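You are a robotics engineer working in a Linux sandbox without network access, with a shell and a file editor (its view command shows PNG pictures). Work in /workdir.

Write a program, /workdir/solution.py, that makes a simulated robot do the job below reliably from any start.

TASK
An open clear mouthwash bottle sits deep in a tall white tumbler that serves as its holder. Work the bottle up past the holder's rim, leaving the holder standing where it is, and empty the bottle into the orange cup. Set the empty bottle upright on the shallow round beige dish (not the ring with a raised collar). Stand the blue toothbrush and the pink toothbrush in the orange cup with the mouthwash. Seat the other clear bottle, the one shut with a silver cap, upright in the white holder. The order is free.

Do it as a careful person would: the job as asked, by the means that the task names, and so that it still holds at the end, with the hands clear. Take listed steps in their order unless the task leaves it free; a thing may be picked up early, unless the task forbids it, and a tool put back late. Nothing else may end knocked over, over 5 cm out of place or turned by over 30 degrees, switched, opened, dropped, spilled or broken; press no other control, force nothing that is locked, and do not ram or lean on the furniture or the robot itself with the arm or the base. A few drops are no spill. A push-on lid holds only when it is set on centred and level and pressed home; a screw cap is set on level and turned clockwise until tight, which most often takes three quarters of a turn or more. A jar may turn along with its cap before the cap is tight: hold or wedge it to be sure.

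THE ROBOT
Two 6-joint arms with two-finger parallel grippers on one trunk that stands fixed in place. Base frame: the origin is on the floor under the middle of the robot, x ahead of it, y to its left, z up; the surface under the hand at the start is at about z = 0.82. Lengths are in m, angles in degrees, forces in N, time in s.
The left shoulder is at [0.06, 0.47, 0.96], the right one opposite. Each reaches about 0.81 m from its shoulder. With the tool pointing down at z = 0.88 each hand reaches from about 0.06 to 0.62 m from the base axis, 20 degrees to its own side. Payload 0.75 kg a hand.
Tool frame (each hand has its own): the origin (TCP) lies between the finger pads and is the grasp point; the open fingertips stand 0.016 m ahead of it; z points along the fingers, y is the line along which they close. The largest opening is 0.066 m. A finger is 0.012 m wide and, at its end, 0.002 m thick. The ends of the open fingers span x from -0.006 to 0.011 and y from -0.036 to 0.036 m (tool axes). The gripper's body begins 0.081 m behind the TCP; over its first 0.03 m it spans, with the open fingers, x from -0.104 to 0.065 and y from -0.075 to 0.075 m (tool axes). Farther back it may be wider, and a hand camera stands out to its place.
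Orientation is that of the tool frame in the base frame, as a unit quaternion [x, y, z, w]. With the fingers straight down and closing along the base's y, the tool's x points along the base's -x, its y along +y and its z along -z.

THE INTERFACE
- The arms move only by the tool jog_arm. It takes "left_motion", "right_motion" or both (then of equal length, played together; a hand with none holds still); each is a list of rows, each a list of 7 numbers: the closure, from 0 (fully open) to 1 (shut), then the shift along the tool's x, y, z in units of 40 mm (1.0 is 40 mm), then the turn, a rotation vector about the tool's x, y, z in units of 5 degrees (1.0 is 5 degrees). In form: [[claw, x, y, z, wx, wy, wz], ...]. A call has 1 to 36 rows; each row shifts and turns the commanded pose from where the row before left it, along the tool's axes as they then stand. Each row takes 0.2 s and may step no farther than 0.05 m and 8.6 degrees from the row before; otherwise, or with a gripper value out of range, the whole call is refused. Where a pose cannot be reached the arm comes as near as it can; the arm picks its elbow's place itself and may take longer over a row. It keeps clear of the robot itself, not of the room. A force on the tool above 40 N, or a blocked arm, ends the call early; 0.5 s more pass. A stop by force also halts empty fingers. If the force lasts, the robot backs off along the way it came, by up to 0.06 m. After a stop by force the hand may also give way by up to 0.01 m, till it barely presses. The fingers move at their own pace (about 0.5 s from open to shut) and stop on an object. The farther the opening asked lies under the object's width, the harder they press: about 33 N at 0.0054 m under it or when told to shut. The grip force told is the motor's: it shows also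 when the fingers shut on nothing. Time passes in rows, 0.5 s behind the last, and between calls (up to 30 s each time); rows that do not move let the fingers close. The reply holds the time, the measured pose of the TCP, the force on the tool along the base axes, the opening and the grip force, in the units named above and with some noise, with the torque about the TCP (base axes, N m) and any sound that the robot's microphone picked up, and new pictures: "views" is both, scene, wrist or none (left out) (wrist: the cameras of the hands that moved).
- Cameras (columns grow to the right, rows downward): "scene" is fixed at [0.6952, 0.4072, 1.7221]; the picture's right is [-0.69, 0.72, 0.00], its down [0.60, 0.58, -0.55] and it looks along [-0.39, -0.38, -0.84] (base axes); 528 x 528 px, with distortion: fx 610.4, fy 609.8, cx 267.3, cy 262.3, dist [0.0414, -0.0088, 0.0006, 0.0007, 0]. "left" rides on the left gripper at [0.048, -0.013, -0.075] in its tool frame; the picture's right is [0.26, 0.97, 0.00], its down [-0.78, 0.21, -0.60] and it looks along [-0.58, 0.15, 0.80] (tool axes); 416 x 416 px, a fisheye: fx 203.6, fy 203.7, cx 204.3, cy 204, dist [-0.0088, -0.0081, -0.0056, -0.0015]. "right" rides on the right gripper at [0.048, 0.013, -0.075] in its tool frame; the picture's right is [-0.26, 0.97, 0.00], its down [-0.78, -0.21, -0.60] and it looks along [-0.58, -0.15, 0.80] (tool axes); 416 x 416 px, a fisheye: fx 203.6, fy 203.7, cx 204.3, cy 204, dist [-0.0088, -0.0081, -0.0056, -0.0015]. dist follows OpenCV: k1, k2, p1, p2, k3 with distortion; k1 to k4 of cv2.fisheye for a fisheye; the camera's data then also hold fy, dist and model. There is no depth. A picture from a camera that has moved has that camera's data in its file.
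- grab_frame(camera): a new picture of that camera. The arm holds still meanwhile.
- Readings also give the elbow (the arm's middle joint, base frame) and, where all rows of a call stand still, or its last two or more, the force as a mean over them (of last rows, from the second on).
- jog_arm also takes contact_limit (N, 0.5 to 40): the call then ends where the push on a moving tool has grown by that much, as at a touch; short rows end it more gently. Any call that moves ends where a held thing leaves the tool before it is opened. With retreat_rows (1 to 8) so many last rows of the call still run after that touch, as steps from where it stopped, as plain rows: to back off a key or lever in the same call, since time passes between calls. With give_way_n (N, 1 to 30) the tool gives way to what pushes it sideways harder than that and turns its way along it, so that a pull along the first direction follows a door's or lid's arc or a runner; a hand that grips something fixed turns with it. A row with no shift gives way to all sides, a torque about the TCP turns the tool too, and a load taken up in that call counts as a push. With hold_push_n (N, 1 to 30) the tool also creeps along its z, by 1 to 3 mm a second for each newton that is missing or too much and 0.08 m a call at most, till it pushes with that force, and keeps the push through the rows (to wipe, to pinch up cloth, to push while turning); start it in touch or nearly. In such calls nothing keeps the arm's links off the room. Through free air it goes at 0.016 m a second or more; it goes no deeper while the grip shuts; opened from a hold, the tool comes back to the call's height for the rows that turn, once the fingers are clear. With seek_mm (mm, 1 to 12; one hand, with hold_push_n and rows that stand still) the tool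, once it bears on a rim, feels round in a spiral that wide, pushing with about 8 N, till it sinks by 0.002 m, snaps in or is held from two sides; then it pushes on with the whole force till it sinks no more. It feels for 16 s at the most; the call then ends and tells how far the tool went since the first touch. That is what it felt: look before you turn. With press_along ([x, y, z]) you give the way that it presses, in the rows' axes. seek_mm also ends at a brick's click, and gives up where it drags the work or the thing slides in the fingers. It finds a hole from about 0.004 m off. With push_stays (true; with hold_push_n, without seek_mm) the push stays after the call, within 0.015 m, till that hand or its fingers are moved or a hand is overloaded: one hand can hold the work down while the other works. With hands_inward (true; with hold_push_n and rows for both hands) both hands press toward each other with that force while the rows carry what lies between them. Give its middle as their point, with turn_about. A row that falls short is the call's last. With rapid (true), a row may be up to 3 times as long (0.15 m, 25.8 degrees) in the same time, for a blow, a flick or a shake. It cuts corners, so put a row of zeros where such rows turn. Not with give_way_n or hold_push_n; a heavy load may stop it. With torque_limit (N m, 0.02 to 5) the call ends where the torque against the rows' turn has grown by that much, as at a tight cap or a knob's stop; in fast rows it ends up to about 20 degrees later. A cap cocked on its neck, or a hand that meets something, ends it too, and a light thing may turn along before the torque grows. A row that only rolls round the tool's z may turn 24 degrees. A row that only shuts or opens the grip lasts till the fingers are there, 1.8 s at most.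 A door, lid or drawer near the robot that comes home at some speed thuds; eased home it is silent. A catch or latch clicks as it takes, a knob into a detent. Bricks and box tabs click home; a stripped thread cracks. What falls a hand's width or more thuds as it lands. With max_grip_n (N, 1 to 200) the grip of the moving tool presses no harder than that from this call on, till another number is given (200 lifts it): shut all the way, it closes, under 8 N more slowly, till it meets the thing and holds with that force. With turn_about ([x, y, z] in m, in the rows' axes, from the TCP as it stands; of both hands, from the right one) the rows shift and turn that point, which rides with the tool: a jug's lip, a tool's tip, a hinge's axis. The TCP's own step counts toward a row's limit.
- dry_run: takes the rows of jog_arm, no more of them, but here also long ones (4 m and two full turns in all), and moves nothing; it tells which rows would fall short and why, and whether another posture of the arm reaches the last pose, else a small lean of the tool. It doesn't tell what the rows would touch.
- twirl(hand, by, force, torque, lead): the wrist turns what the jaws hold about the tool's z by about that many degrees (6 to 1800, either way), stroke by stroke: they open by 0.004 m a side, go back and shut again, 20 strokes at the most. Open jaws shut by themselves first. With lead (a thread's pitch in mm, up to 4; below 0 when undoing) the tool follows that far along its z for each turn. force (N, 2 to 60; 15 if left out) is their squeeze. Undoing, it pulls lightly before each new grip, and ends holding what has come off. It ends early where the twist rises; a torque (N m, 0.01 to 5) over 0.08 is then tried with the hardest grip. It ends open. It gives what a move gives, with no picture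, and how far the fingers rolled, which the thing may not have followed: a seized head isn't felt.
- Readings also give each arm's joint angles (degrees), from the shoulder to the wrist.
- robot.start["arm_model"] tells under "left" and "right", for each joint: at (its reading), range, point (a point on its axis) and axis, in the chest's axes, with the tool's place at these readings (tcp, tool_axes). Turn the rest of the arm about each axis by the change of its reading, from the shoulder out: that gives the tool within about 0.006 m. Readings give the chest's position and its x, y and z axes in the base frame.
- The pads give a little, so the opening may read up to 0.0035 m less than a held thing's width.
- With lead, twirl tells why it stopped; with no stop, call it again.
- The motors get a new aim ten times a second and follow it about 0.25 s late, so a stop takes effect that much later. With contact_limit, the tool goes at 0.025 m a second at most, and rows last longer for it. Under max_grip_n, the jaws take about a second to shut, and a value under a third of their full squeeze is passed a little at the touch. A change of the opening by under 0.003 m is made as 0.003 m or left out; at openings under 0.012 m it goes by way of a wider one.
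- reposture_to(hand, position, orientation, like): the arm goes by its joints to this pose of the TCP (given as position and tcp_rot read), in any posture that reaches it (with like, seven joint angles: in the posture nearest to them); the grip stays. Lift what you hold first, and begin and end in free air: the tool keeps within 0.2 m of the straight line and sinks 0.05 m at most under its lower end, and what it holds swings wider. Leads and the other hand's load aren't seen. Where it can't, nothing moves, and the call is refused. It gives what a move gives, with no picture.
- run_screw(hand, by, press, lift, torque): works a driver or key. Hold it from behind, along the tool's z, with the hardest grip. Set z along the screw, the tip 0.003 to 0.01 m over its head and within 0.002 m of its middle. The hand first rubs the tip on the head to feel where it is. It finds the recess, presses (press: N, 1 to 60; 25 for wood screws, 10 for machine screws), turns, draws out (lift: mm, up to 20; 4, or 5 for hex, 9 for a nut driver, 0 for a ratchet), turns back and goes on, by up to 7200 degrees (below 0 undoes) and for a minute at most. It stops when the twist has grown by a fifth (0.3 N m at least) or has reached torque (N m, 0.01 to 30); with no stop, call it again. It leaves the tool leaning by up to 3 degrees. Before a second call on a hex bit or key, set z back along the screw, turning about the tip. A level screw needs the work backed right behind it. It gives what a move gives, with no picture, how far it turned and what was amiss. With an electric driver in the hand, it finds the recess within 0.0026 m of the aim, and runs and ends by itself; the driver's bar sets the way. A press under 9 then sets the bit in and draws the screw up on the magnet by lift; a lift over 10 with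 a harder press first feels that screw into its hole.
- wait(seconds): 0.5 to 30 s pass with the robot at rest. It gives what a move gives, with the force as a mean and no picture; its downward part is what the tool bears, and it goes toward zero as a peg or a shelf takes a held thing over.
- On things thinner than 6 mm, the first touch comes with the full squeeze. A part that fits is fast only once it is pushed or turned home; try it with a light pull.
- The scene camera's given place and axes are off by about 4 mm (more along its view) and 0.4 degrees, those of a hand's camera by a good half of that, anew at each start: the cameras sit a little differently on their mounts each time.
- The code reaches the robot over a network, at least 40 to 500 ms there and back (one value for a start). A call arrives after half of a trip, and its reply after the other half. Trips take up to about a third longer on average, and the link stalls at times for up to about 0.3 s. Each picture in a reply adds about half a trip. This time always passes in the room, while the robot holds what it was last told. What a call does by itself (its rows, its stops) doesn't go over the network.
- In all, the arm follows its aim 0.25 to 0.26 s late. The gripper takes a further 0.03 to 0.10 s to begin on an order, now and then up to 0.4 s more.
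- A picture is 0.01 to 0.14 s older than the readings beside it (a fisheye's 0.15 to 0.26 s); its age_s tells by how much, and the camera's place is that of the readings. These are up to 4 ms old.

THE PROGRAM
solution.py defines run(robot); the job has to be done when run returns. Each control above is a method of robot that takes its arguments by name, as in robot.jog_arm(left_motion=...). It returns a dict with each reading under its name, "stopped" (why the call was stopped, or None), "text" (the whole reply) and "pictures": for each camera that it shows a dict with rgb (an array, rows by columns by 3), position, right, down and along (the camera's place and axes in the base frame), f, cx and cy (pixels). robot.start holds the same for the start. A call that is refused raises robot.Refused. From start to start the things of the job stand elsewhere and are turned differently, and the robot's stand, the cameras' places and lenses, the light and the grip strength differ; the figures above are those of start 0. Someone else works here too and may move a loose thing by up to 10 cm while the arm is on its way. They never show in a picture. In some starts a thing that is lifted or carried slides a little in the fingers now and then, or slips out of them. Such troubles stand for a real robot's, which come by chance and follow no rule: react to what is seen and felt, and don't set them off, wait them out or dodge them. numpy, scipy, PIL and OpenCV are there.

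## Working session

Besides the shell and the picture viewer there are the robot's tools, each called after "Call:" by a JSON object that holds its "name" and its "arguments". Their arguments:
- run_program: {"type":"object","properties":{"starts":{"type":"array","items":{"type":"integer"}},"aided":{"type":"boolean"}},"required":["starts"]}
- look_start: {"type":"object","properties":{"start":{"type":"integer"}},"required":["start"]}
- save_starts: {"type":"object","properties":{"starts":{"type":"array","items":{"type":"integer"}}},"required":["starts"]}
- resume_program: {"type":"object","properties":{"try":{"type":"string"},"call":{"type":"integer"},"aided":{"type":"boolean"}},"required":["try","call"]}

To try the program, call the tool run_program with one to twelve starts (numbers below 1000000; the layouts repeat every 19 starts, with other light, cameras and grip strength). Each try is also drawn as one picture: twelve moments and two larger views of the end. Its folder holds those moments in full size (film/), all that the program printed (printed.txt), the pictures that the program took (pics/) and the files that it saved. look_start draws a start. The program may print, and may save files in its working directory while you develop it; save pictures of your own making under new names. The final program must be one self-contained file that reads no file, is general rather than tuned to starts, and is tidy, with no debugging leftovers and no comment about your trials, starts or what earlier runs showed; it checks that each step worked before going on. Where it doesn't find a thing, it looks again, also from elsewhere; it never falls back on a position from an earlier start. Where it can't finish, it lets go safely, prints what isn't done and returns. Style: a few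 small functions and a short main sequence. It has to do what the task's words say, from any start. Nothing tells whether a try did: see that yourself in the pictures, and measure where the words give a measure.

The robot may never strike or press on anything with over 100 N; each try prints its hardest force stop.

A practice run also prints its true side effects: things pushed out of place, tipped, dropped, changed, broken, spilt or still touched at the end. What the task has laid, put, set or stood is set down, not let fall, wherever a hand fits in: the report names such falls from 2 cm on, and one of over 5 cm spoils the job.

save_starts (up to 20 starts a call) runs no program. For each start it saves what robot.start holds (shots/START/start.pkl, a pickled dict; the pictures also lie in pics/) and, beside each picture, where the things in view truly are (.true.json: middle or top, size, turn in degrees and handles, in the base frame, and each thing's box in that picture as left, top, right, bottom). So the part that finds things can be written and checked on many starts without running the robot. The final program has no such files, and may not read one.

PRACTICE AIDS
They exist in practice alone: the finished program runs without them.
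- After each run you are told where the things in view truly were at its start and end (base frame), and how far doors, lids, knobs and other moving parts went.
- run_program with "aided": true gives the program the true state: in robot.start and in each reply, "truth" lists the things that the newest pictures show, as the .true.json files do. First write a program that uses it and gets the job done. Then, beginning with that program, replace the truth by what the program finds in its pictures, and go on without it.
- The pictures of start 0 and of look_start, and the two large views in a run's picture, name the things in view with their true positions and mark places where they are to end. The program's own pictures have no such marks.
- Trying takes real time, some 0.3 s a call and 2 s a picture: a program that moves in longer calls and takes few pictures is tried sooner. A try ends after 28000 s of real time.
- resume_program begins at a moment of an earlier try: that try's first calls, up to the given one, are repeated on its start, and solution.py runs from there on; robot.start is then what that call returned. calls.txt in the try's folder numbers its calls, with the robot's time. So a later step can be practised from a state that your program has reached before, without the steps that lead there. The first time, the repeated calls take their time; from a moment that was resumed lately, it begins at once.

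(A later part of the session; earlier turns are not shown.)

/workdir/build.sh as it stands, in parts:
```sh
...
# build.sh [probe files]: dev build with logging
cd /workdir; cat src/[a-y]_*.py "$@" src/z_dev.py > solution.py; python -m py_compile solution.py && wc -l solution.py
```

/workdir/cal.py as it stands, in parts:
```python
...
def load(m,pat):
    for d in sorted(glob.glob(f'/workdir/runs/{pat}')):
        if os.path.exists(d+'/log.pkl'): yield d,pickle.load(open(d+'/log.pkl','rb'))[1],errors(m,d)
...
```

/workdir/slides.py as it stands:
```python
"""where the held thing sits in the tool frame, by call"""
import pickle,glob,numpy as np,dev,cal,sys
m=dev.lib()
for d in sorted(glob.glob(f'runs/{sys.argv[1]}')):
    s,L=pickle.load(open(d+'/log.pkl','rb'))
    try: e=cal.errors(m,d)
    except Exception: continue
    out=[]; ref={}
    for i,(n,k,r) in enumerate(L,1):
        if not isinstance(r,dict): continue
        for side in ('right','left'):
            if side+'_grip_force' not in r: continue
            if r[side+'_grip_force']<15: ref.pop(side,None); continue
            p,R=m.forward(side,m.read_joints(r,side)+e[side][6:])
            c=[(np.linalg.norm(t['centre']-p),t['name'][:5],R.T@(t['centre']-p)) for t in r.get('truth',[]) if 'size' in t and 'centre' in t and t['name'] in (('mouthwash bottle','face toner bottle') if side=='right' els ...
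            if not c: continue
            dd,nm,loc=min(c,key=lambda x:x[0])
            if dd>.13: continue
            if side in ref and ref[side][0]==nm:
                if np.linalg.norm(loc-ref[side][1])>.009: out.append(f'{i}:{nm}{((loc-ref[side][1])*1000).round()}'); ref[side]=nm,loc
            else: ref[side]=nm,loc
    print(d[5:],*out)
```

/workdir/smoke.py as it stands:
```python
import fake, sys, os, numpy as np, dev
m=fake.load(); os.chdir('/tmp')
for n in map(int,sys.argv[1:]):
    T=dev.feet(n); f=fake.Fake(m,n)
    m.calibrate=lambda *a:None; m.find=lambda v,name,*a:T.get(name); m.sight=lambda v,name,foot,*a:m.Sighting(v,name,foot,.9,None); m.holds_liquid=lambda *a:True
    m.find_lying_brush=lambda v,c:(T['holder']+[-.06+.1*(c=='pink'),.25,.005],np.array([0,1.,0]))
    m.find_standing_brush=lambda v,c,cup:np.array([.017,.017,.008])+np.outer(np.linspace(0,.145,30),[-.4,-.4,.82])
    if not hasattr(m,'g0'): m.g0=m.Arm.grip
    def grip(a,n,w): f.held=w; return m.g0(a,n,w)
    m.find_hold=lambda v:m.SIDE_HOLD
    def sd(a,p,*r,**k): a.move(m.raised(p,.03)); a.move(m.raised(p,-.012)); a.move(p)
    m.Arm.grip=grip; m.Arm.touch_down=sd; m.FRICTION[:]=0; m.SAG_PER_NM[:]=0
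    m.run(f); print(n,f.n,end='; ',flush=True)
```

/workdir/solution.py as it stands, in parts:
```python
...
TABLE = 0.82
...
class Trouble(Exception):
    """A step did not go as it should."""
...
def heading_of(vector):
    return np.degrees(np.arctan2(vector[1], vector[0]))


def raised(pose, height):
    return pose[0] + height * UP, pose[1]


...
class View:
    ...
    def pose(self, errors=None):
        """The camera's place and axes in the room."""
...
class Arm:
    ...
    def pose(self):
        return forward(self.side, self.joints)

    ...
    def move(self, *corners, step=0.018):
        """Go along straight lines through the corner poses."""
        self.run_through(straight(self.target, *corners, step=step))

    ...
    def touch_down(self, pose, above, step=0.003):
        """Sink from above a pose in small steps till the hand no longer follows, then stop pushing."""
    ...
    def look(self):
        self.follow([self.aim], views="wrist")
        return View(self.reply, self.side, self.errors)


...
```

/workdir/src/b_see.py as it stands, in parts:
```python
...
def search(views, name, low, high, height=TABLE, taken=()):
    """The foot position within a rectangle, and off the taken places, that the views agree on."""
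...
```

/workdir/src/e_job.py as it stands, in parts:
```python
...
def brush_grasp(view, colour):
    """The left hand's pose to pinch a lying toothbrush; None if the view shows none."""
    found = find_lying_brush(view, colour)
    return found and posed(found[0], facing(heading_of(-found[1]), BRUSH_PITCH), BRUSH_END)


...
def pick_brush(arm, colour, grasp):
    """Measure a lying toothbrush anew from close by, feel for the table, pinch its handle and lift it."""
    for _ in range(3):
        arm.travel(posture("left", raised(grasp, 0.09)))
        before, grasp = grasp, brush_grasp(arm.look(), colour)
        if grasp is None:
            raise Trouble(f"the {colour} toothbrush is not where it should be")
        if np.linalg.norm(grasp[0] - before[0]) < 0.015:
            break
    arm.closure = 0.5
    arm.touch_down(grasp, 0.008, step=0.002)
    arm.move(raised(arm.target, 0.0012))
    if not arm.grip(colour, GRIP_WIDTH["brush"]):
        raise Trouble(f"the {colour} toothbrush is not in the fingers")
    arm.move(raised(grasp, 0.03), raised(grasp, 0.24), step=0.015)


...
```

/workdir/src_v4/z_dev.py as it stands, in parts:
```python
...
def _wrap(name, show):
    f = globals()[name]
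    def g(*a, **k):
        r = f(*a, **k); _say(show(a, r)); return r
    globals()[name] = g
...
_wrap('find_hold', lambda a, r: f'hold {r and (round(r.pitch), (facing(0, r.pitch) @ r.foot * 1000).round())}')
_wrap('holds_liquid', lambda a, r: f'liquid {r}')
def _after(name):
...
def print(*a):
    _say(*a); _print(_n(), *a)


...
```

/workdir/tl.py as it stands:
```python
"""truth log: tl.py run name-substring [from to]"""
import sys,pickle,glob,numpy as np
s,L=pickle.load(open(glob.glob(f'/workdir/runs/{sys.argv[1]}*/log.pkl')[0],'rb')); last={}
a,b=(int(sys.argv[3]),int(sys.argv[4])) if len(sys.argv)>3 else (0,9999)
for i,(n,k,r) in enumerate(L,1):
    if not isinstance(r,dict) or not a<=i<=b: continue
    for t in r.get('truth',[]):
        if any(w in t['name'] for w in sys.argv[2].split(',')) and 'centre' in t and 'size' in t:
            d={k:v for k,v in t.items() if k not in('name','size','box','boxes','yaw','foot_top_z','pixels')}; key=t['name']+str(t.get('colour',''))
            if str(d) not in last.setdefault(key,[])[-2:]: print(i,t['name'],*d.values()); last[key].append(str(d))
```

Call:
{"name": "run_program", "arguments": {"starts": [33,51,54,55,60,61,62,63,64,66,67,68], "aided": true}}

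```text
start 33: the program ran to its end; ended at 322 s after 203 calls; force stops 0; side effects: none; picture: runs/020_start33/film.png
truly, at the start (base frame, m): mouthwash bottle middle [0.32, -0.07, 0.894], turned 90.0 degrees; bleed cup middle [0.377, 0.062, 0.865], turned -4.0 degrees; soil pipe dust cap middle [0.427, -0.096, 0.828], turned -85.0 degrees; toothbrush middle [0.264, 0.256, 0.825], turned 162.0 degrees; bleed cup top [0.377, 0.062, 0.824], turned -4.0 degrees; toothbrush middle [0.364, 0.256, 0.825], turned 161.0 degrees; face toner bottle middle [0.325, -0.198, 0.881], turned 141.0 degrees; tumbler top [0.32, -0.07, 0.825], turned 90.0 degrees; lid middle [0.325, -0.198, 0.938], turned 141.0 degrees; toothbrush tumbler middle [0.32, -0.07, 0.869], turned 90.0 degrees; screwdriver switch middle [0.523, -0.161, 0.862], slid to 0.0 (shut 0.0, open 0.014); cordless screwdriver middle [0.521, -0.23, 0.837], turned 90.0 degrees; flush valve flapper middle [0.515, 0.027, 0.835], turned 120.0 degrees; lid middle [0.42, -0.34, 0.828], turned 90.0 degrees; toilet floor flange middle [0.535, 0.2, 0.84], turned 90.0 degrees
truly, at the end (base frame, m): mouthwash bottle middle [0.43, -0.098, 0.893], turned 81.0 degrees; bleed cup middle [0.38, 0.059, 0.865], turned -2.0 degrees; soil pipe dust cap middle [0.428, -0.095, 0.828], turned -85.0 degrees; toothbrush middle [0.37, 0.041, 0.889], turned -75.0 degrees; toothbrush middle [0.384, 0.039, 0.889], turned -66.0 degrees; face toner bottle middle [0.324, -0.071, 0.886], turned 158.0 degrees; tumbler top [0.323, -0.07, 0.825], turned 90.0 degrees; detail scrubbing brush middle [0.501, -0.48, 0.827], turned 95.0 degrees; battery pack middle [0.53, 0.35, 0.851], turned 90.0 degrees; lid middle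 [0.42, -0.34, 0.828], turned 90.0 degrees; new tap cartridge middle [0.58, -0.46, 0.848], turned 90.0 degrees; cistern fill nozzle middle [0.56, -0.57, 0.841], turned 90.0 degrees; battery pack middle [0.62, 0.4, 0.851], turned 90.0 degrees; hose clip band middle [0.618, -0.37, 0.847], slid to 0.0 (shut -0.037, open 0.037); battery pack middle [0.62, 0.3, 0.851], turned 90.0 degrees; shower rose middle [0.56, -0.655, 0.84], turned 90.0 degrees
truly, parts that move: screwdriver switch slides from 0 (shut) to 14 (open) mm: 0 at the start, 0 to 0 on the way, 0 at the end; hose clip band slides from -37 (shut) to 37 (open) mm: 0 at the start, 0 to 0 on the way, 0 at the end; moisture meter switch slides from 0 (shut) to 14 (open) mm: 0 at the start, 0 to 0 on the way, 0 at the end; silicone dispenser plunger slides from 0 (shut) to 16 (open) mm: -0 at the start, -0 to -0 on the way, -0 at the end
108 refused reposture_to it found no way there; nothing moved
112 refused reposture_to it found no way there; nothing moved

start 51: the program ran to its end; ended at 323 s after 187 calls; force stops 0; side effects: none; picture: runs/020_start51/film.png
truly, at the start (base frame, m): mouthwash bottle middle [0.37, -0.07, 0.894], turned 90.0 degrees; bleed cup middle [0.437, 0.083, 0.865], turned -6.0 degrees; soil pipe dust cap middle [0.352, -0.181, 0.828], turned -85.0 degrees; toothbrush middle [0.314, 0.256, 0.825], turned 162.0 degrees; toothbrush middle [0.414, 0.256, 0.825], turned 161.0 degrees; face toner bottle middle [0.27, -0.296, 0.881], turned 84.0 degrees; tumbler top [0.37, -0.07, 0.825], turned 90.0 degrees; lid middle [0.27, -0.296, 0.938], turned 84.0 degrees; toothbrush tumbler middle [0.37, -0.07, 0.869], turned 90.0 degrees; screwdriver switch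 middle [0.573, -0.161, 0.862], slid to 0.0 (shut 0.0, open 0.014)
truly, at the end (base frame, m): mouthwash bottle middle [0.356, -0.18, 0.893], turned -180.0 degrees; bleed cup middle [0.439, 0.079, 0.865], turned -3.0 degrees; soil pipe dust cap middle [0.355, -0.179, 0.828], turned -85.0 degrees; toothbrush middle [0.429, 0.06, 0.888], turned -43.0 degrees; toothbrush middle [0.443, 0.059, 0.891], turned -116.0 degrees; face toner bottle middle [0.373, -0.071, 0.886], turned 97.0 degrees; tumbler top [0.371, -0.071, 0.825], turned 90.0 degrees; sealant pot middle [0.57, 0.48, 0.84], turned 90.0 degrees; detail scrubbing brush middle [0.551, -0.48, 0.827], turned 95.0 degrees; battery pack middle [0.58, 0.35, 0.851], turned 90.0 degrees; lid middle [0.47, -0.34, 0.828], turned 90.0 degrees; new tap cartridge middle [0.63, -0.46, 0.848], turned 90.0 degrees; cistern fill nozzle middle [0.61, -0.57, 0.841], turned 90.0 degrees; battery pack middle [0.67, 0.4, 0.851], turned 90.0 degrees; moisture meter middle [0.65, 0.579, 0.834], turned -100.0 degrees; hose clip band middle [0.668, -0.37, 0.847], slid to 0.0 (shut -0.037, open 0.037)
truly, parts that move: screwdriver switch slides from 0 (shut) to 14 (open) mm: 0 at the start, 0 to 0 on the way, 0 at the end; hose clip band slides from -37 (shut) to 37 (open) mm: 0 at the start, 0 to 0 on the way, 0 at the end; moisture meter switch slides from 0 (shut) to 14 (open) mm: 0 at the start, 0 to 0 on the way, 0 at the end
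61 Trouble: the capped bottle is not where it should be.
106 refused reposture_to it found no way there; nothing moved

start 54: the program ran to its end; ended at 310 s after 184 calls; force stops 0; side effects: none; picture: runs/020_start54/film.png
truly, at the start (base frame, m): mouthwash bottle middle [0.32, -0.02, 0.894], turned 90.0 degrees; bleed cup middle [0.386, 0.154, 0.865], turned -39.0 degrees; soil pipe dust cap middle [0.436, -0.146, 0.828], turned -177.0 degrees; toothbrush middle [0.264, 0.306, 0.825], turned 162.0 degrees; bleed cup top [0.386, 0.154, 0.824], turned -39.0 degrees; toothbrush middle [0.364, 0.306, 0.825], turned 161.0 degrees; face toner bottle middle [0.256, -0.202, 0.881], turned -43.0 degrees; tumbler top [0.32, -0.02, 0.825], turned 90.0 degrees; lid middle [0.256, -0.202, 0.938], turned -43.0 degrees; toothbrush tumbler middle [0.32, -0.02, 0.869], turned 90.0 degrees; screwdriver switch middle [0.523, -0.111, 0.862], slid to 0.0 (shut 0.0, open 0.014); cordless screwdriver middle [0.521, -0.18, 0.837], turned 90.0 degrees; lid middle [0.42, -0.29, 0.828], turned 90.0 degrees; toilet floor flange middle [0.535, 0.25, 0.84], turned 90.0 degrees; flush valve flapper middle [0.515, 0.077, 0.835], turned 120.0 degrees; battery pack middle [0.53, 0.4, 0.851], turned 90.0 degrees
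truly, at the end (base frame, m): mouthwash bottle middle [0.439, -0.148, 0.893], turned 121.0 degrees; bleed cup middle [0.388, 0.153, 0.865], turned -40.0 degrees; soil pipe dust cap middle [0.436, -0.146, 0.828], turned -177.0 degrees; toothbrush middle [0.377, 0.135, 0.887], turned -26.0 degrees; toothbrush middle [0.387, 0.13, 0.889], turned -51.0 degrees; face toner bottle middle [0.323, -0.017, 0.886], turned -36.0 degrees; tumbler top [0.322, -0.018, 0.825], turned 89.0 degrees; battery pack middle [0.53, 0.4, 0.851], turned 90.0 degrees; sealant pot middle [0.52, 0.53, 0.84], turned 90.0 degrees; detail scrubbing brush middle [0.501, -0.43, 0.827], turned 95.0 degrees; cistern fill nozzle middle [0.56, -0.52, 0.841], turned 90.0 degrees; new tap cartridge middle [0.58, -0.41, 0.848], turned 90.0 degrees; battery pack middle [0.62, 0.45, 0.851], turned 90.0 degrees; moisture meter switch middle [0.593, 0.591, 0.854], slid to 0.0 (shut 0.0, open 0.014); lid middle [0.42, -0.29, 0.828], turned 90.0 degrees; shower rose middle [0.56, -0.605, 0.84], turned 90.0 degrees
truly, parts that move: screwdriver switch slides from 0 (shut) to 14 (open) mm: 0 at the start, 0 to 0 on the way, 0 at the end; hose clip band slides from -37 (shut) to 37 (open) mm: 0 at the start, 0 to 0 on the way, 0 at the end; moisture meter switch slides from 0 (shut) to 14 (open) mm: 0 at the start, 0 to 0 on the way, 0 at the end
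103 refused reposture_to it found no way there; nothing moved
106 refused reposture_to it found no way there; nothing moved

start 55: the program ran to its end; ended at 390 s after 233 calls; force stops 0; side effects: none; picture: runs/020_start55/film.png
truly, at the start (base frame, m): mouthwash bottle middle [0.32, -0.12, 0.894], turned 90.0 degrees; bleed cup middle [0.324, 0.061, 0.865], turned 72.0 degrees; soil pipe dust cap middle [0.392, -0.252, 0.828], turned -172.0 degrees; toothbrush middle [0.264, 0.206, 0.825], turned 162.0 degrees; bleed cup top [0.324, 0.061, 0.824], turned 72.0 degrees; toothbrush middle [0.364, 0.206, 0.825], turned 161.0 degrees; face toner bottle middle [0.242, -0.346, 0.881], turned 93.0 degrees; tumbler top [0.32, -0.12, 0.825], turned 90.0 degrees; lid middle [0.242, -0.346, 0.938], turned 93.0 degrees; toothbrush tumbler middle [0.32, -0.12, 0.869], turned 90.0 degrees; sponge middle [0.37, 0.65, 0.836]; sealant pot middle [0.52, 0.43, 0.84], turned 90.0 degrees; damp timber batten middle [0.505, 0.56, 0.832], turned 90.0 degrees; screwdriver switch middle [0.523, -0.211, 0.862], slid to 0.0 (shut 0.0, open 0.014); battery pack middle [0.53, 0.3, 0.851], turned 90.0 degrees; cordless screwdriver middle [0.521, -0.28, 0.837], turned 90.0 degrees
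truly, at the end (base frame, m): mouthwash bottle middle [0.399, -0.253, 0.893], turned 78.0 degrees; bleed cup middle [0.326, 0.057, 0.865], turned 74.0 degrees; soil pipe dust cap middle [0.395, -0.251, 0.828], turned -172.0 degrees; toothbrush middle [0.308, 0.045, 0.889], turned -93.0 degrees; toothbrush middle [0.319, 0.037, 0.888], turned -38.0 degrees; face toner bottle middle [0.319, -0.118, 0.886], turned 112.0 degrees; tumbler top [0.32, -0.119, 0.825], turned 90.0 degrees; lid middle [0.42, -0.39, 0.828], turned 90.0 degrees; sealant pot middle [0.52, 0.43, 0.84], turned 90.0 degrees; detail scrubbing brush middle [0.501, -0.53, 0.827], turned 95.0 degrees; damp timber batten middle [0.505, 0.56, 0.832], turned 90.0 degrees; new tap cartridge middle [0.58, -0.51, 0.848], turned 90.0 degrees; silicone dispenser plunger middle [0.7, 0.66, 1.088], slid to -0.0 (shut 0.0, open 0.016); battery pack middle [0.53, 0.3, 0.851], turned 90.0 degrees; hose clip band middle [0.618, -0.42, 0.847], slid to 0.0 (shut -0.037, open 0.037); moisture meter middle [0.6, 0.529, 0.834], turned -100.0 degrees
truly, parts that move: screwdriver switch slides from 0 (shut) to 14 (open) mm: 0 at the start, 0 to 0 on the way, 0 at the end; silicone dispenser plunger slides from 0 (shut) to 16 (open) mm: -0 at the start, -0 to -0 on the way, -0 at the end; hose clip band slides from -37 (shut) to 37 (open) mm: 0 at the start, 0 to 0 on the way, 0 at the end; moisture meter switch slides from 0 (shut) to 14 (open) mm: 0 at the start, 0 to 0 on the way, 0 at the end
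102 refused reposture_to it found no way there; nothing moved
140 Trouble: the blue toothbrush is not in the fingers.

start 60: the program ran to its end; ended at 399 s after 229 calls; force stops 0; side effects: none; picture: runs/020_start60/film.png
truly, at the start (base frame, m): mouthwash bottle middle [0.32, -0.12, 0.894], turned 90.0 degrees; bleed cup middle [0.295, 0.04, 0.865], turned 152.0 degrees; soil pipe dust cap middle [0.404, -0.237, 0.828], turned -114.0 degrees; toothbrush middle [0.264, 0.206, 0.825], turned 162.0 degrees; bleed cup top [0.295, 0.04, 0.824], turned 152.0 degrees; toothbrush middle [0.364, 0.206, 0.825], turned 161.0 degrees; face toner bottle middle [0.288, -0.377, 0.881], turned 4.0 degrees; tumbler top [0.32, -0.12, 0.825], turned 90.0 degrees; toothbrush tumbler middle [0.32, -0.12, 0.869], turned 90.0 degrees; lid middle [0.288, -0.377, 0.938], turned 4.0 degrees; screwdriver switch middle [0.523, -0.211, 0.862], slid to 0.0 (shut 0.0, open 0.014); flush valve flapper middle [0.515, -0.023, 0.835], turned 120.0 degrees; toilet floor flange middle [0.535, 0.15, 0.84], turned 90.0 degrees; cordless screwdriver middle [0.521, -0.28, 0.837], turned 90.0 degrees; lid middle [0.42, -0.39, 0.828], turned 90.0 degrees
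truly, at the end (base frame, m): mouthwash bottle middle [0.405, -0.237, 0.893], turned 78.0 degrees; bleed cup middle [0.295, 0.036, 0.865], turned 154.0 degrees; soil pipe dust cap middle [0.405, -0.237, 0.828], turned -114.0 degrees; toothbrush middle [0.277, 0.024, 0.889], turned -94.0 degrees; toothbrush middle [0.29, 0.015, 0.89], turned -91.0 degrees; face toner bottle middle [0.32, -0.12, 0.886], turned 36.0 degrees; tumbler top [0.32, -0.12, 0.825], turned 90.0 degrees; lid middle [0.42, -0.39, 0.828], turned 90.0 degrees; detail scrubbing brush middle [0.501, -0.53, 0.827], turned 95.0 degrees; new tap cartridge middle [0.58, -0.51, 0.848], turned 90.0 degrees; hose clip band middle [0.618, -0.42, 0.847], slid to 0.0 (shut -0.037, open 0.037); battery pack middle [0.53, 0.3, 0.851], turned 90.0 degrees; cistern fill nozzle middle [0.56, -0.62, 0.841], turned 90.0 degrees; clipped hose coupling middle [0.645, -0.42, 0.841], turned -90.0 degrees; battery pack middle [0.62, 0.35, 0.851], turned 90.0 degrees; cordless screwdriver middle [0.521, -0.28, 0.837], turned 90.0 degrees
truly, parts that move: screwdriver switch slides from 0 (shut) to 14 (open) mm: 0 at the start, 0 to 0 on the way, 0 at the end; hose clip band slides from -37 (shut) to 37 (open) mm: 0 at the start, 0 to 0 on the way, 0 at the end; moisture meter switch slides from 0 (shut) to 14 (open) mm: 0 at the start, 0 to 0 on the way, 0 at the end; silicone dispenser plunger slides from 0 (shut) to 16 (open) mm: -0 at the start, -0 to -0 on the way, -0 at the end
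100 refused reposture_to it found no way there; nothing moved
163 Trouble: the pink toothbrush is not in the fingers.

start 61: the program ran to its end; ended at 324 s after 186 calls; force stops 0; side effects: none; picture: runs/020_start61/film.png
truly, at the start (base frame, m): mouthwash bottle middle [0.32, -0.07, 0.894], turned 90.0 degrees; bleed cup middle [0.313, 0.043, 0.865], turned -162.0 degrees; soil pipe dust cap middle [0.403, -0.236, 0.828], turned 64.0 degrees; toothbrush middle [0.264, 0.257, 0.825], turned 162.0 degrees; bleed cup top [0.313, 0.043, 0.824], turned -162.0 degrees; toothbrush middle [0.364, 0.257, 0.825], turned 161.0 degrees; face toner bottle middle [0.278, -0.157, 0.881], turned -23.0 degrees; tumbler top [0.32, -0.07, 0.825], turned 90.0 degrees; lid middle [0.278, -0.157, 0.938], turned -23.0 degrees; toothbrush tumbler middle [0.32, -0.07, 0.869], turned 90.0 degrees; screwdriver switch middle [0.523, -0.16, 0.862], slid to 0.0 (shut 0.0, open 0.014); cordless screwdriver middle [0.521, -0.23, 0.837], turned 90.0 degrees; flush valve flapper middle [0.515, 0.027, 0.835], turned 120.0 degrees; lid middle [0.42, -0.34, 0.828], turned 90.0 degrees; toilet floor flange middle [0.535, 0.2, 0.84], turned 90.0 degrees
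truly, at the end (base frame, m): mouthwash bottle middle [0.408, -0.235, 0.893], turned 167.0 degrees; bleed cup middle [0.311, 0.04, 0.865], turned -161.0 degrees; soil pipe dust cap middle [0.405, -0.235, 0.828], turned 64.0 degrees; toothbrush middle [0.293, 0.028, 0.889], turned -98.0 degrees; bleed cup top [0.311, 0.04, 0.824], turned -161.0 degrees; toothbrush middle [0.304, 0.02, 0.888], turned -70.0 degrees; face toner bottle middle [0.321, -0.07, 0.886], turned -21.0 degrees; tumbler top [0.32, -0.069, 0.825], turned 90.0 degrees; sealant pot middle [0.52, 0.48, 0.84], turned 90.0 degrees; detail scrubbing brush middle [0.501, -0.48, 0.827], turned 95.0 degrees; battery pack middle [0.53, 0.35, 0.851], turned 90.0 degrees; lid middle [0.42, -0.34, 0.828], turned 90.0 degrees; new tap cartridge middle [0.58, -0.46, 0.848], turned 90.0 degrees; moisture meter switch middle [0.593, 0.541, 0.854], slid to 0.0 (shut 0.0, open 0.014); damp timber batten middle [0.505, 0.61, 0.832], turned 90.0 degrees; cistern fill nozzle middle [0.56, -0.57, 0.841], turned 90.0 degrees
truly, parts that move: screwdriver switch slides from 0 (shut) to 14 (open) mm: 0 at the start, 0 to 0 on the way, 0 at the end; moisture meter switch slides from 0 (shut) to 14 (open) mm: 0 at the start, 0 to 0 on the way, 0 at the end; hose clip band slides from -37 (shut) to 37 (open) mm: 0 at the start, 0 to 0 on the way, 0 at the end; silicone dispenser plunger slides from 0 (shut) to 16 (open) mm: -0 at the start, -0 to -0 on the way, -0 at the end
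105 refused reposture_to it found no way there; nothing moved

start 62: the program ran to its end; ended at 553 s after 299 calls; force stops 0; side effects: none; picture: runs/020_start62/film.png
truly, at the start (base frame, m): mouthwash bottle middle [0.32, -0.07, 0.894], turned 90.0 degrees; bleed cup middle [0.291, 0.108, 0.865], turned 110.0 degrees; soil pipe dust cap middle [0.421, -0.103, 0.828], turned 179.0 degrees; toothbrush middle [0.264, 0.256, 0.825], turned 162.0 degrees; bleed cup top [0.291, 0.108, 0.824], turned 110.0 degrees; toothbrush middle [0.364, 0.256, 0.825], turned 161.0 degrees; face toner bottle middle [0.297, -0.273, 0.881], turned -37.0 degrees; tumbler top [0.32, -0.07, 0.825], turned 90.0 degrees; lid middle [0.297, -0.273, 0.938], turned -37.0 degrees; toothbrush tumbler middle [0.32, -0.07, 0.869], turned 90.0 degrees; screwdriver switch middle [0.523, -0.161, 0.862], slid to 0.0 (shut 0.0, open 0.014); flush valve flapper middle [0.515, 0.027, 0.835], turned 120.0 degrees; cordless screwdriver middle [0.521, -0.23, 0.837], turned 90.0 degrees; toilet floor flange middle [0.535, 0.2, 0.84], turned 90.0 degrees; lid middle [0.42, -0.34, 0.828], turned 90.0 degrees
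truly, at the end (base frame, m): mouthwash bottle middle [0.424, -0.104, 0.893], turned 95.0 degrees; bleed cup middle [0.294, 0.107, 0.865], turned 110.0 degrees; soil pipe dust cap middle [0.422, -0.102, 0.828], turned 179.0 degrees; toothbrush middle [0.281, 0.091, 0.888], turned -76.0 degrees; toothbrush middle [0.314, 0.105, 0.889], turned 13.0 degrees; face toner bottle middle [0.323, -0.07, 0.886], turned -20.0 degrees; tumbler top [0.322, -0.07, 0.825], turned 90.0 degrees; detail scrubbing brush middle [0.501, -0.48, 0.827], turned 95.0 degrees; sealant pot middle [0.52, 0.48, 0.84], turned 90.0 degrees; battery pack middle [0.53, 0.35, 0.851], turned 90.0 degrees; new tap cartridge middle [0.58, -0.46, 0.848], turned 90.0 degrees; lid middle [0.42, -0.34, 0.828], turned 90.0 degrees; cistern fill nozzle middle [0.56, -0.57, 0.841], turned 90.0 degrees; battery pack middle [0.62, 0.4, 0.851], turned 90.0 degrees; hose clip band middle [0.618, -0.37, 0.847], slid to 0.0 (shut -0.037, open 0.037); moisture meter middle [0.6, 0.579, 0.834], turned -100.0 degrees
truly, parts that move: screwdriver switch slides from 0 (shut) to 14 (open) mm: 0 at the start, 0 to 0 on the way, 0 at the end; hose clip band slides from -37 (shut) to 37 (open) mm: 0 at the start, 0 to 0 on the way, 0 at the end; moisture meter switch slides from 0 (shut) to 14 (open) mm: 0 at the start, 0 to 0 on the way, 0 at the end; silicone dispenser plunger slides from 0 (shut) to 16 (open) mm: -0 at the start, -0 to -0 on the way, -0 at the end
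92 refused reposture_to it found no way there; nothing moved
107 Trouble: the open bottle has slid in the fingers.
163 refused reposture_to it found no way there; nothing moved
166 refused reposture_to it found no way there; nothing moved
202 Trouble: the blue toothbrush is not in the fingers.

start 63: the program ran to its end; ended at 415 s after 234 calls; force stops 0; side effects: none; picture: runs/020_start63/film.png
truly, at the start (base frame, m): mouthwash bottle middle [0.37, -0.12, 0.894], turned 90.0 degrees; bleed cup middle [0.42, -0.011, 0.865], turned 24.0 degrees; soil pipe dust cap middle [0.47, -0.22, 0.828], turned 90.0 degrees; toothbrush middle [0.314, 0.207, 0.825], turned 162.0 degrees; toothbrush middle [0.414, 0.207, 0.825], turned 161.0 degrees; face toner bottle middle [0.362, -0.203, 0.881], turned -106.0 degrees; tumbler top [0.37, -0.12, 0.825], turned 90.0 degrees; lid middle [0.362, -0.203, 0.938], turned -106.0 degrees; toothbrush tumbler middle [0.37, -0.12, 0.869], turned 90.0 degrees; screwdriver switch middle [0.573, -0.21, 0.862], slid to 0.0 (shut 0.0, open 0.014)
truly, at the end (base frame, m): mouthwash bottle middle [0.471, -0.224, 0.893], turned 119.0 degrees; bleed cup middle [0.421, -0.015, 0.865], turned 27.0 degrees; soil pipe dust cap middle [0.471, -0.219, 0.828], turned 90.0 degrees; toothbrush middle [0.411, -0.034, 0.889], turned -78.0 degrees; toothbrush middle [0.425, -0.035, 0.888], turned -39.0 degrees; face toner bottle middle [0.37, -0.118, 0.886], turned -100.0 degrees; tumbler top [0.37, -0.119, 0.825], turned 90.0 degrees; lid middle [0.47, -0.39, 0.828], turned 90.0 degrees; detail scrubbing brush middle [0.551, -0.53, 0.827], turned 95.0 degrees; new tap cartridge middle [0.63, -0.51, 0.848],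 turned 90.0 degrees; battery pack middle [0.58, 0.3, 0.851], turned 90.0 degrees; cistern fill nozzle middle [0.61, -0.62, 0.841], turned 90.0 degrees; hose clip band middle [0.669, -0.42, 0.847], slid to 0.0 (shut -0.037, open 0.037); battery pack middle [0.67, 0.35, 0.851], turned 90.0 degrees; cordless screwdriver middle [0.571, -0.28, 0.837], turned 90.0 degrees; lid middle [0.37, -0.118, 0.943], turned -100.0 degrees
truly, parts that move: screwdriver switch slides from 0 (shut) to 14 (open) mm: 0 at the start, 0 to 0 on the way, 0 at the end; hose clip band slides from -37 (shut) to 37 (open) mm: 0 at the start, 0 to 0 on the way, 0 at the end; moisture meter switch slides from 0 (shut) to 14 (open) mm: 0 at the start, 0 to 0 on the way, 0 at the end; silicone dispenser plunger slides from 0 (shut) to 16 (open) mm: -0 at the start, -0 to -0 on the way, -0 at the end
102 refused reposture_to it found no way there; nothing moved
105 refused reposture_to it found no way there; nothing moved
168 Trouble: the pink toothbrush is not in the fingers.

start 64: the program ran to its end; ended at 364 s after 190 calls; force stops 0; side effects: none; picture: runs/020_start64/film.png
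truly, at the start (base frame, m): mouthwash bottle middle [0.32, -0.02, 0.894], turned 90.0 degrees; bleed cup middle [0.381, 0.119, 0.865], turned -96.0 degrees; soil pipe dust cap middle [0.427, -0.106, 0.828], turned -98.0 degrees; toothbrush middle [0.264, 0.306, 0.825], turned 162.0 degrees; bleed cup top [0.381, 0.119, 0.824], turned -96.0 degrees; toothbrush middle [0.364, 0.306, 0.825], turned 161.0 degrees; face toner bottle middle [0.348, -0.222, 0.881], turned 55.0 degrees; tumbler top [0.32, -0.02, 0.825], turned 90.0 degrees; lid middle [0.348, -0.222, 0.938], turned 55.0 degrees; toothbrush tumbler middle [0.32, -0.02, 0.869], turned 90.0 degrees; detail scrubbing brush middle [0.501, -0.43, 0.827], turned 95.0 degrees; lid middle [0.42, -0.29, 0.828], turned 90.0 degrees; cistern fill nozzle middle [0.56, -0.52, 0.841], turned 90.0 degrees; new tap cartridge middle [0.58, -0.41, 0.848], turned 90.0 degrees; toilet floor flange middle [0.535, 0.25, 0.84], turned 90.0 degrees; flush valve flapper middle [0.515, 0.077, 0.835], turned 120.0 degrees
truly, at the end (base frame, m): mouthwash bottle middle [0.43, -0.103, 0.893], turned 84.0 degrees; bleed cup middle [0.382, 0.116, 0.865], turned -95.0 degrees; soil pipe dust cap middle [0.428, -0.106, 0.828], turned -98.0 degrees; toothbrush middle [0.369, 0.1, 0.889], turned -86.0 degrees; toothbrush middle [0.38, 0.094, 0.888], turned -42.0 degrees; face toner bottle middle [0.32, -0.018, 0.886], turned 73.0 degrees; tumbler top [0.32, -0.019, 0.825], turned 90.0 degrees; battery pack middle [0.53, 0.4, 0.851], turned 90.0 degrees; sealant pot middle [0.52, 0.53, 0.84], turned 90.0 degrees; detail scrubbing brush middle [0.501, -0.43, 0.827], turned 95.0 degrees; cistern fill nozzle middle [0.56, -0.52, 0.841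], turned 90.0 degrees; new tap cartridge middle [0.58, -0.41, 0.848], turned 90.0 degrees; battery pack middle [0.62, 0.45, 0.851], turned 90.0 degrees; moisture meter switch middle [0.593, 0.591, 0.854], slid to 0.0 (shut 0.0, open 0.014); lid middle [0.42, -0.29, 0.828], turned 90.0 degrees; shower rose middle [0.56, -0.605, 0.84], turned 90.0 degrees
truly, parts that move: moisture meter switch slides from 0 (shut) to 14 (open) mm: 0 at the start, 0 to 0 on the way, 0 at the end; hose clip band slides from -37 (shut) to 37 (open) mm: 0 at the start, 0 to 0 on the way, 0 at the end; screwdriver switch slides from 0 (shut) to 14 (open) mm: 0 at the start, 0 to 0 on the way, 0 at the end
106 refused reposture_to it found no way there; nothing moved
109 refused reposture_to it found no way there; nothing moved

start 66: the program ran to its end; ended at 324 s after 188 calls; force stops 0; side effects: none; picture: runs/020_start66/film.png
truly, at the start (base frame, m): mouthwash bottle middle [0.32, -0.07, 0.894], turned 90.0 degrees; bleed cup middle [0.308, 0.086, 0.865], turned 147.0 degrees; soil pipe dust cap middle [0.402, -0.221, 0.828], turned 44.0 degrees; toothbrush middle [0.264, 0.256, 0.825], turned 162.0 degrees; bleed cup top [0.308, 0.086, 0.824], turned 147.0 degrees; toothbrush middle [0.364, 0.256, 0.825], turned 161.0 degrees; face toner bottle middle [0.271, -0.276, 0.881], turned -76.0 degrees; lid middle [0.271, -0.276, 0.938], turned -76.0 degrees; toothbrush tumbler middle [0.32, -0.07, 0.869], turned 90.0 degrees; screwdriver switch middle [0.523, -0.161, 0.862], slid to 0.0 (shut 0.0, open 0.014); toilet floor flange middle [0.535, 0.2, 0.84], turned 90.0 degrees; flush valve flapper middle [0.515, 0.027, 0.835], turned 120.0 degrees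; cordless screwdriver middle [0.521, -0.23, 0.837], turned 90.0 degrees; lid middle [0.42, -0.34, 0.828], turned 90.0 degrees
truly, at the end (base frame, m): mouthwash bottle middle [0.406, -0.222, 0.893], turned 160.0 degrees; bleed cup middle [0.308, 0.086, 0.865], turned 147.0 degrees; soil pipe dust cap middle [0.403, -0.22, 0.828], turned 44.0 degrees; toothbrush middle [0.293, 0.069, 0.888], turned -53.0 degrees; toothbrush middle [0.33, 0.082, 0.889], turned 36.0 degrees; face toner bottle middle [0.32, -0.07, 0.886], turned -60.0 degrees; tumbler top [0.32, -0.07, 0.825], turned 90.0 degrees; battery pack middle [0.53, 0.35, 0.851], turned 90.0 degrees; detail scrubbing brush middle [0.501, -0.48, 0.827], turned 95.0 degrees; lid middle [0.42, -0.34, 0.828], turned 90.0 degrees; new tap cartridge middle [0.58, -0.46, 0.848], turned 90.0 degrees; battery pack middle [0.62, 0.4, 0.851], turned 90.0 degrees; cistern fill nozzle middle [0.56, -0.57, 0.841], turned 90.0 degrees; hose clip band middle [0.618, -0.37, 0.847], slid to 0.0 (shut -0.037, open 0.037); battery pack middle [0.62, 0.3, 0.851], turned 90.0 degrees; shower rose middle [0.56, -0.655, 0.84], turned 90.0 degrees
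truly, parts that move: screwdriver switch slides from 0 (shut) to 14 (open) mm: 0 at the start, 0 to 0 on the way, 0 at the end; hose clip band slides from -37 (shut) to 37 (open) mm: 0 at the start, 0 to 0 on the way, 0 at the end; moisture meter switch slides from 0 (shut) to 14 (open) mm: 0 at the start, 0 to 0 on the way, 0 at the end; silicone dispenser plunger slides from 0 (shut) to 16 (open) mm: -0 at the start, -0 to -0 on the way, -0 at the end
102 refused reposture_to it found no way there; nothing moved
172 refused reposture_to it found no way there; nothing moved

start 67: the program ran to its end; ended at 352 s after 185 calls; force stops 0; side effects: none; picture: runs/020_start67/film.png
truly, at the start (base frame, m): mouthwash bottle middle [0.32, -0.12, 0.894], turned 90.0 degrees; bleed cup middle [0.382, -0.005, 0.865], turned 75.0 degrees; soil pipe dust cap middle [0.298, -0.261, 0.828], turned -38.0 degrees; toothbrush middle [0.264, 0.207, 0.825], turned 162.0 degrees; bleed cup top [0.382, -0.005, 0.824], turned 75.0 degrees; toothbrush middle [0.364, 0.207, 0.825], turned 161.0 degrees; face toner bottle middle [0.245, -0.406, 0.881], turned 167.0 degrees; tumbler top [0.32, -0.12, 0.825], turned 90.0 degrees; toothbrush tumbler middle [0.32, -0.12, 0.869], turned 90.0 degrees; lid middle [0.245, -0.406, 0.938], turned 167.0 degrees; screwdriver switch middle [0.523, -0.21, 0.862], slid to 0.0 (shut 0.0, open 0.014); sponge middle [0.37, 0.65, 0.836]; sealant pot middle [0.52, 0.43, 0.84], turned 90.0 degrees; cordless screwdriver middle [0.521, -0.28, 0.837], turned 90.0 degrees; damp timber batten middle [0.505, 0.56, 0.832], turned 90.0 degrees; lid middle [0.42, -0.39, 0.828], turned 90.0 degrees
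truly, at the end (base frame, m): mouthwash bottle middle [0.301, -0.26, 0.893], turned 177.0 degrees; bleed cup middle [0.382, -0.005, 0.865], turned 75.0 degrees; soil pipe dust cap middle [0.3, -0.26, 0.828], turned -38.0 degrees; toothbrush middle [0.373, -0.025, 0.888], turned -44.0 degrees; bleed cup top [0.382, -0.005, 0.824], turned 75.0 degrees; toothbrush middle [0.386, -0.027, 0.89], turned -59.0 degrees; face toner bottle middle [0.319, -0.119, 0.886], turned -157.0 degrees; tumbler top [0.319, -0.119, 0.825], turned 90.0 degrees; sealant pot middle [0.52, 0.43, 0.84], turned 90.0 degrees; lid middle [0.42, -0.39, 0.828], turned 90.0 degrees; detail scrubbing brush middle [0.501, -0.53, 0.827], turned 95.0 degrees; moisture meter switch middle [0.593, 0.491, 0.854], slid to 0.0 (shut 0.0, open 0.014); damp timber batten middle [0.505, 0.56, 0.832], turned 90.0 degrees; new tap cartridge middle [0.58, -0.51, 0.848], turned 90.0 degrees; silicone dispenser plunger middle [0.7, 0.66, 1.088], slid to -0.0 (shut 0.0, open 0.016); battery pack middle [0.53, 0.3, 0.851], turned 90.0 degrees
truly, parts that move: screwdriver switch slides from 0 (shut) to 14 (open) mm: 0 at the start, 0 to 0 on the way, 0 at the end; moisture meter switch slides from 0 (shut) to 14 (open) mm: 0 at the start, 0 to 0 on the way, 0 at the end; silicone dispenser plunger slides from 0 (shut) to 16 (open) mm: -0 at the start, -0 to -0 on the way, -0 at the end; hose clip band slides from -37 (shut) to 37 (open) mm: 0 at the start, 0 to 0 on the way, 0 at the end
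60 Trouble: the capped bottle is not where it should be.
105 refused reposture_to it found no way there; nothing moved

start 68: the program ran to its end; ended at 476 s after 238 calls; force stops 0; side effects: none; picture: runs/020_start68/film.png
truly, at the start (base frame, m): mouthwash bottle middle [0.32, -0.12, 0.894], turned 90.0 degrees; bleed cup middle [0.342, 0.021, 0.865], turned 34.0 degrees; soil pipe dust cap middle [0.306, -0.26, 0.828], turned -4.0 degrees; toothbrush middle [0.264, 0.206, 0.825], turned 162.0 degrees; bleed cup top [0.342, 0.021, 0.824], turned 34.0 degrees; toothbrush middle [0.364, 0.206, 0.825], turned 161.0 degrees; face toner bottle middle [0.348, -0.374, 0.881], turned 152.0 degrees; tumbler top [0.32, -0.12, 0.825], turned 90.0 degrees; toothbrush tumbler middle [0.32, -0.12, 0.869], turned 90.0 degrees; lid middle [0.348, -0.374, 0.938], turned 152.0 degrees; screwdriver switch middle [0.523, -0.211, 0.862], slid to 0.0 (shut 0.0, open 0.014); sponge middle [0.37, 0.65, 0.836]; sealant pot middle [0.52, 0.43, 0.84], turned 90.0 degrees; damp timber batten middle [0.505, 0.56, 0.832], turned 90.0 degrees; cordless screwdriver middle [0.521, -0.28, 0.837], turned 90.0 degrees; lid middle [0.42, -0.39, 0.828], turned 90.0 degrees
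truly, at the end (base frame, m): mouthwash bottle middle [0.308, -0.262, 0.893], turned 180.0 degrees; bleed cup middle [0.341, 0.019, 0.865], turned 33.0 degrees; soil pipe dust cap middle [0.307, -0.259, 0.828], turned -4.0 degrees; toothbrush middle [0.327, 0.003, 0.889], turned -88.0 degrees; toothbrush middle [0.338, -0.002, 0.888], turned -45.0 degrees; face toner bottle middle [0.32, -0.119, 0.886], turned -174.0 degrees; tumbler top [0.319, -0.12, 0.825], turned 90.0 degrees; lid middle [0.42, -0.39, 0.828], turned 90.0 degrees; sealant pot middle [0.52, 0.43, 0.84], turned 90.0 degrees; detail scrubbing brush middle [0.501, -0.53, 0.827], turned 95.0 degrees; damp timber batten middle [0.505, 0.56, 0.832], turned 90.0 degrees; moisture meter switch middle [0.593, 0.491, 0.854], slid to 0.0 (shut 0.0, open 0.014); new tap cartridge middle [0.58, -0.51, 0.848], turned 90.0 degrees; battery pack middle [0.53, 0.3, 0.851], turned 90.0 degrees; sponge middle [0.37, 0.65, 0.836]; moisture meter middle [0.6, 0.529, 0.834], turned -100.0 degrees
truly, parts that move: screwdriver switch slides from 0 (shut) to 14 (open) mm: 0 at the start, 0 to 0 on the way, 0 at the end; moisture meter switch slides from 0 (shut) to 14 (open) mm: 0 at the start, 0 to 0 on the way, 0 at the end; silicone dispenser plunger slides from 0 (shut) to 16 (open) mm: -0 at the start, -0 to -0 on the way, -0 at the end; hose clip band slides from -37 (shut) to 37 (open) mm: 0 at the start, 0 to 0 on the way, 0 at the end
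59 Trouble: the capped bottle is not where it should be.
104 refused reposture_to it found no way there; nothing moved
142 Trouble: the blue toothbrush is not in the fingers.
```

```bash
cd /workdir; for x in "55 125 141" "60 150 164" "62 188 203" "63 155 169" "68 128 143"; do set -- $x; echo "== $1: $(python tl.py 020_start$1 toothbrush $2 $3 | grep -v 'tumbler\|0.88' | awk '!s[$3$4]++' | tr '\n' ';' | sed 's/toothbrush //g')  $(grep -B2 'not in the fingers' runs/020_start$1/notes.txt | head -2 | tr '\n' ';')"; done; grep "hold (\|hold None" runs/020_start62/notes.txt; python slides.py '020_start62'; python - <<'EOF'
import re,glob
for d in sorted(glob.glob('/workdir/runs/020_*')):
    t=open(d+'/notes.txt').read()
    print(d[-2:],'bottle',re.findall(r'r bottle .* s(\S+)',t),'capped',re.findall(r'([rs]) capped .* s(\S+)',t)[:5],'cuplooks',len(re.findall(r'l cup',t)))
EOF
```

```text
== 55: 125 [0.264, 0.206, 0.825] 90;125 [0.364, 0.206, 0.825] 90;131 [0.267, 0.126, 0.825] 90;132 [0.267, 0.125, 0.825] 90;  138 touch_down 0.0329 [0.2 0.9 2.4];140 grip 0.0 [-1.4  0.6 -0.3];
== 60: 150 [0.364, 0.206, 0.825] 90;155 [0.332, 0.154, 0.825] 90;164 [0.325, 0.153, 0.825] 90;  161 touch_down 0.0336 [1.  1.  2.8];163 grip 0.0 [-0.   0.6 -1. ];
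== 62: 188 [0.264, 0.256, 0.825] 90;188 [0.364, 0.256, 0.825] 90;193 [0.306, 0.324, 0.825] 90;194 [0.314, 0.338, 0.825] 90;  200 touch_down 0.0329 [-0.1  0.4  1.9];202 grip 0.0 [-0.5  1.4 -1.2];
== 63: 155 [0.414, 0.207, 0.825] 90;160 [0.441, 0.161, 0.825] 90;169 [0.448, 0.159, 0.825] 90;  166 touch_down 0.033 [-0.4 -0.4  3.4];168 grip 0.0 [-1.5  1.1 -1. ];
== 68: 128 [0.264, 0.206, 0.825] 90;128 [0.364, 0.206, 0.825] 90;133 [0.228, 0.265, 0.825] 90;143 [0.222, 0.265, 0.825] 90;  140 touch_down 0.0329 [1.1 0.1 1.4];142 grip 0.0 [ 0.7  0.6 -0.6];
92 hold (11, array([  -4.,   -0., -112.]))
95 hold (14, array([  -8.,   -0., -113.]))
149 hold (9, array([  0.,  -0., -74.]))
152 hold (9, array([  1.,  -0., -74.]))
154 hold (9, array([  1.,  -0., -74.]))
156 hold (9, array([  1.,  -0., -74.]))
166 hold (12, array([  1.,  -1., -76.]))
020_start62 91:mouth[35. -1.  3.]
33 bottle ['0.27', '0.17', '0.23'] capped [('r', '0.58'), ('r', '0.58'), ('r', '0.75')] cuplooks 6
51 bottle ['0.28', '0.72', '0.73'] capped [('r', '0.69'), ('r', '0.36'), ('s', '0.39'), ('r', '0.69'), ('r', '0.83')] cuplooks 6
54 bottle ['0.98', '1.03', '1.04'] capped [('r', '0.86'), ('r', '0.78'), ('r', '0.86')] cuplooks 6
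55 bottle ['1.00', '1.03', '0.94'] capped [('r', '0.83'), ('r', '0.61'), ('r', '0.86')] cuplooks 6
60 bottle ['1.02', '0.94', '1.00'] capped [('r', '0.86'), ('r', '0.56'), ('r', '0.94')] cuplooks 6
61 bottle ['0.98', '1.02', '1.04'] capped [('r', '0.89'), ('r', '0.83'), ('r', '0.92')] cuplooks 6
62 bottle ['0.97', '1.00', '1.00', '0.98'] capped [('r', '0.83'), ('r', '0.50'), ('r', '0.86')] cuplooks 6
63 bottle ['0.95', '1.05', '1.04'] capped [('r', '0.83'), ('r', '0.64'), ('r', '0.94')] cuplooks 6
64 bottle ['0.81', '0.91', '1.02'] capped [('r', '0.86'), ('r', '0.33'), ('s', '0.58'), ('r', '0.86')] cuplooks 6
66 bottle ['0.95', '0.90', '0.87'] capped [('r', '0.83'), ('r', '0.72'), ('r', '0.92')] cuplooks 6
67 bottle ['1.05', '0.94', '0.79'] capped [('r', '0.81'), ('r', '0.28'), ('s', '0.25'), ('r', '0.83'), ('r', '0.94')] cuplooks 6
68 bottle ['1.03', '0.88', '0.65'] capped [('r', '0.92'), ('r', '0.39'), ('s', '0.50'), ('r', '0.75'), ('r', '0.92')] cuplooks 6
```

```bash
cd /workdir; cat > t49.py <<'EOF'
import pickle,glob,numpy as np,re
for d in sorted(glob.glob('runs/01[456]_*')+glob.glob('runs/020_*')):
    s,L=pickle.load(open(d+'/log.pkl','rb')); t=open(d+'/notes.txt').read().split('\n'); out=[]
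    for a,b in zip(t,t[1:]):
        if re.search(r'grip 0\.00[6-9]',a) and ' l cup' in b:
            i=int(b.split()[0]); rel=[int(x.split()[0]) for x in t if 'release' in x and int(x.split()[0])>i][0]
            def br(i):
                c=[x for x in L[i-1][2]['truth'] if x['name']=='toothbrush' and 'foot_top_z' in x]; p=L[i-1][2]['left_position']
                c=min(c,key=lambda x:np.linalg.norm(np.array(x['centre'])-p),default=None); return c and f"{c['tilt']}/{round((c['foot_top_z'][0]-.82)*1000)}"
            out.append(f'{br(i)}>{br(rel-1)}')
    if out: print(d[-10:-8]+'_'+d[-2:],*out,end=' | ')
EOF
python t49.py
```

```text
14_29 22/143>22/5 21/152>22/13 | 14_36 20/148>21/4 21/149>21/11 | 14_37 21/149>21/11 | 14_38 21/149>21/9 21/148>21/12 | 14_39 21/160>21/11 20/154>20/13 | 14_40 21/151>22/7 21/152>21/11 | 14_41 21/150>21/9 21/161>21/13 | 14_42 22/155>22/10 22/162>22/14 | 14_43 20/155>21/10 21/160>21/11 | 14_46 21/158>21/7 21/163>21/10 | 15_29 22/142>22/8 21/149>21/12 | 15_33 20/148>21/9 21/154>21/10 | 15_36 21/146>22/6 22/150>22/12 | 15_45 21/161>21/8 21/151>21/12 | 15_47 22/155>23/9 21/152>22/11 | 15_48 22/145>22/9 22/146>22/12 | 15_49 20/144>20/4 22/152>22/9 | 15_50 21/153>21/9 20/150>21/8 | 16_33 21/149>21/6 21/149>21/10 | 16_49 22/150>22/9 22/153>22/11 | 16_51 21/156>21/5 21/160>21/11 | 16_52 21/147>21/7 21/149>21/10 | 16_53 22/150>22/10 22/153>22/11 | 16_54 21/162>21/10 20/151>21/10 | 16_55 22/148>22/9 21/128>27/4 | 16_56 21/148>21/10 22/146>21/7 | 16_57 21/150>21/10 20/153>20/13 | 16_58 21/161>21/12 21/166>21/15 | 16_59 21/152>21/9 21/149>21/9 | 16_60 21/151>21/6 21/147>21/6 | 20_33 21/149>21/8 22/147>21/6 | 20_51 21/146>21/9 21/146>21/9 | 20_54 20/162>21/13 21/160>21/10 | 20_55 21/149>21/11 22/148>21/10 | 20_60 21/154>21/9 22/147>22/8 | 20_61 21/158>22/10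 22/147>22/9 | 20_62 21/152>21/9 21/160>22/10 | 20_63 22/144>21/7 21/159>21/9 | 20_64 21/159>21/8 21/149>21/9 | 20_66 22/155>23/10 | 20_67 21/142>22/9 22/147>22/9 | 20_68 21/157>22/6 22/160>22/7 | 
```

```bash
cd /workdir; python - <<'EOF'
def sub(path, old, new):
    s=open(path).read(); assert s.count(old)==1, (path, old, s.count(old)); open(path,'w').write(s.replace(old,new))
sub('src/e_job.py','''    arm.closure = 0.5
    arm.touch_down(grasp''','''    arm.move(raised(grasp, 0.03), step=0.012)
    last = brush_grasp(arm.look(), colour)
    if last is None or np.linalg.norm(last[0] - grasp[0]) > 0.015:
        raise Trouble(f"the {colour} toothbrush is not where it should be")
    arm.closure = 0.5
    arm.touch_down(grasp''')
s=open('src/z_dev.py').read()
s=s.replace("_wrap('holds_liquid'","_wrap('find_lying_brush', lambda a, r: f'brush {a[1]} {r and ((r[0][:2] * 1000).round(), round(heading_of(r[1])))} h{a[0].pose()[0][2] - TABLE:.2f}')\n_wrap('holds_liquid'")
open('src/z_dev.py','w').write(s)
EOF
./build.sh; python smoke.py 0; cat >> solution.py <<'EOF'
_all = still_to_do
def still_to_do(bench):
    return [t for t in _all(bench) if 'toothbrush' in t[0]]
EOF
```

```text
1294 solution.py
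0 156; 
```

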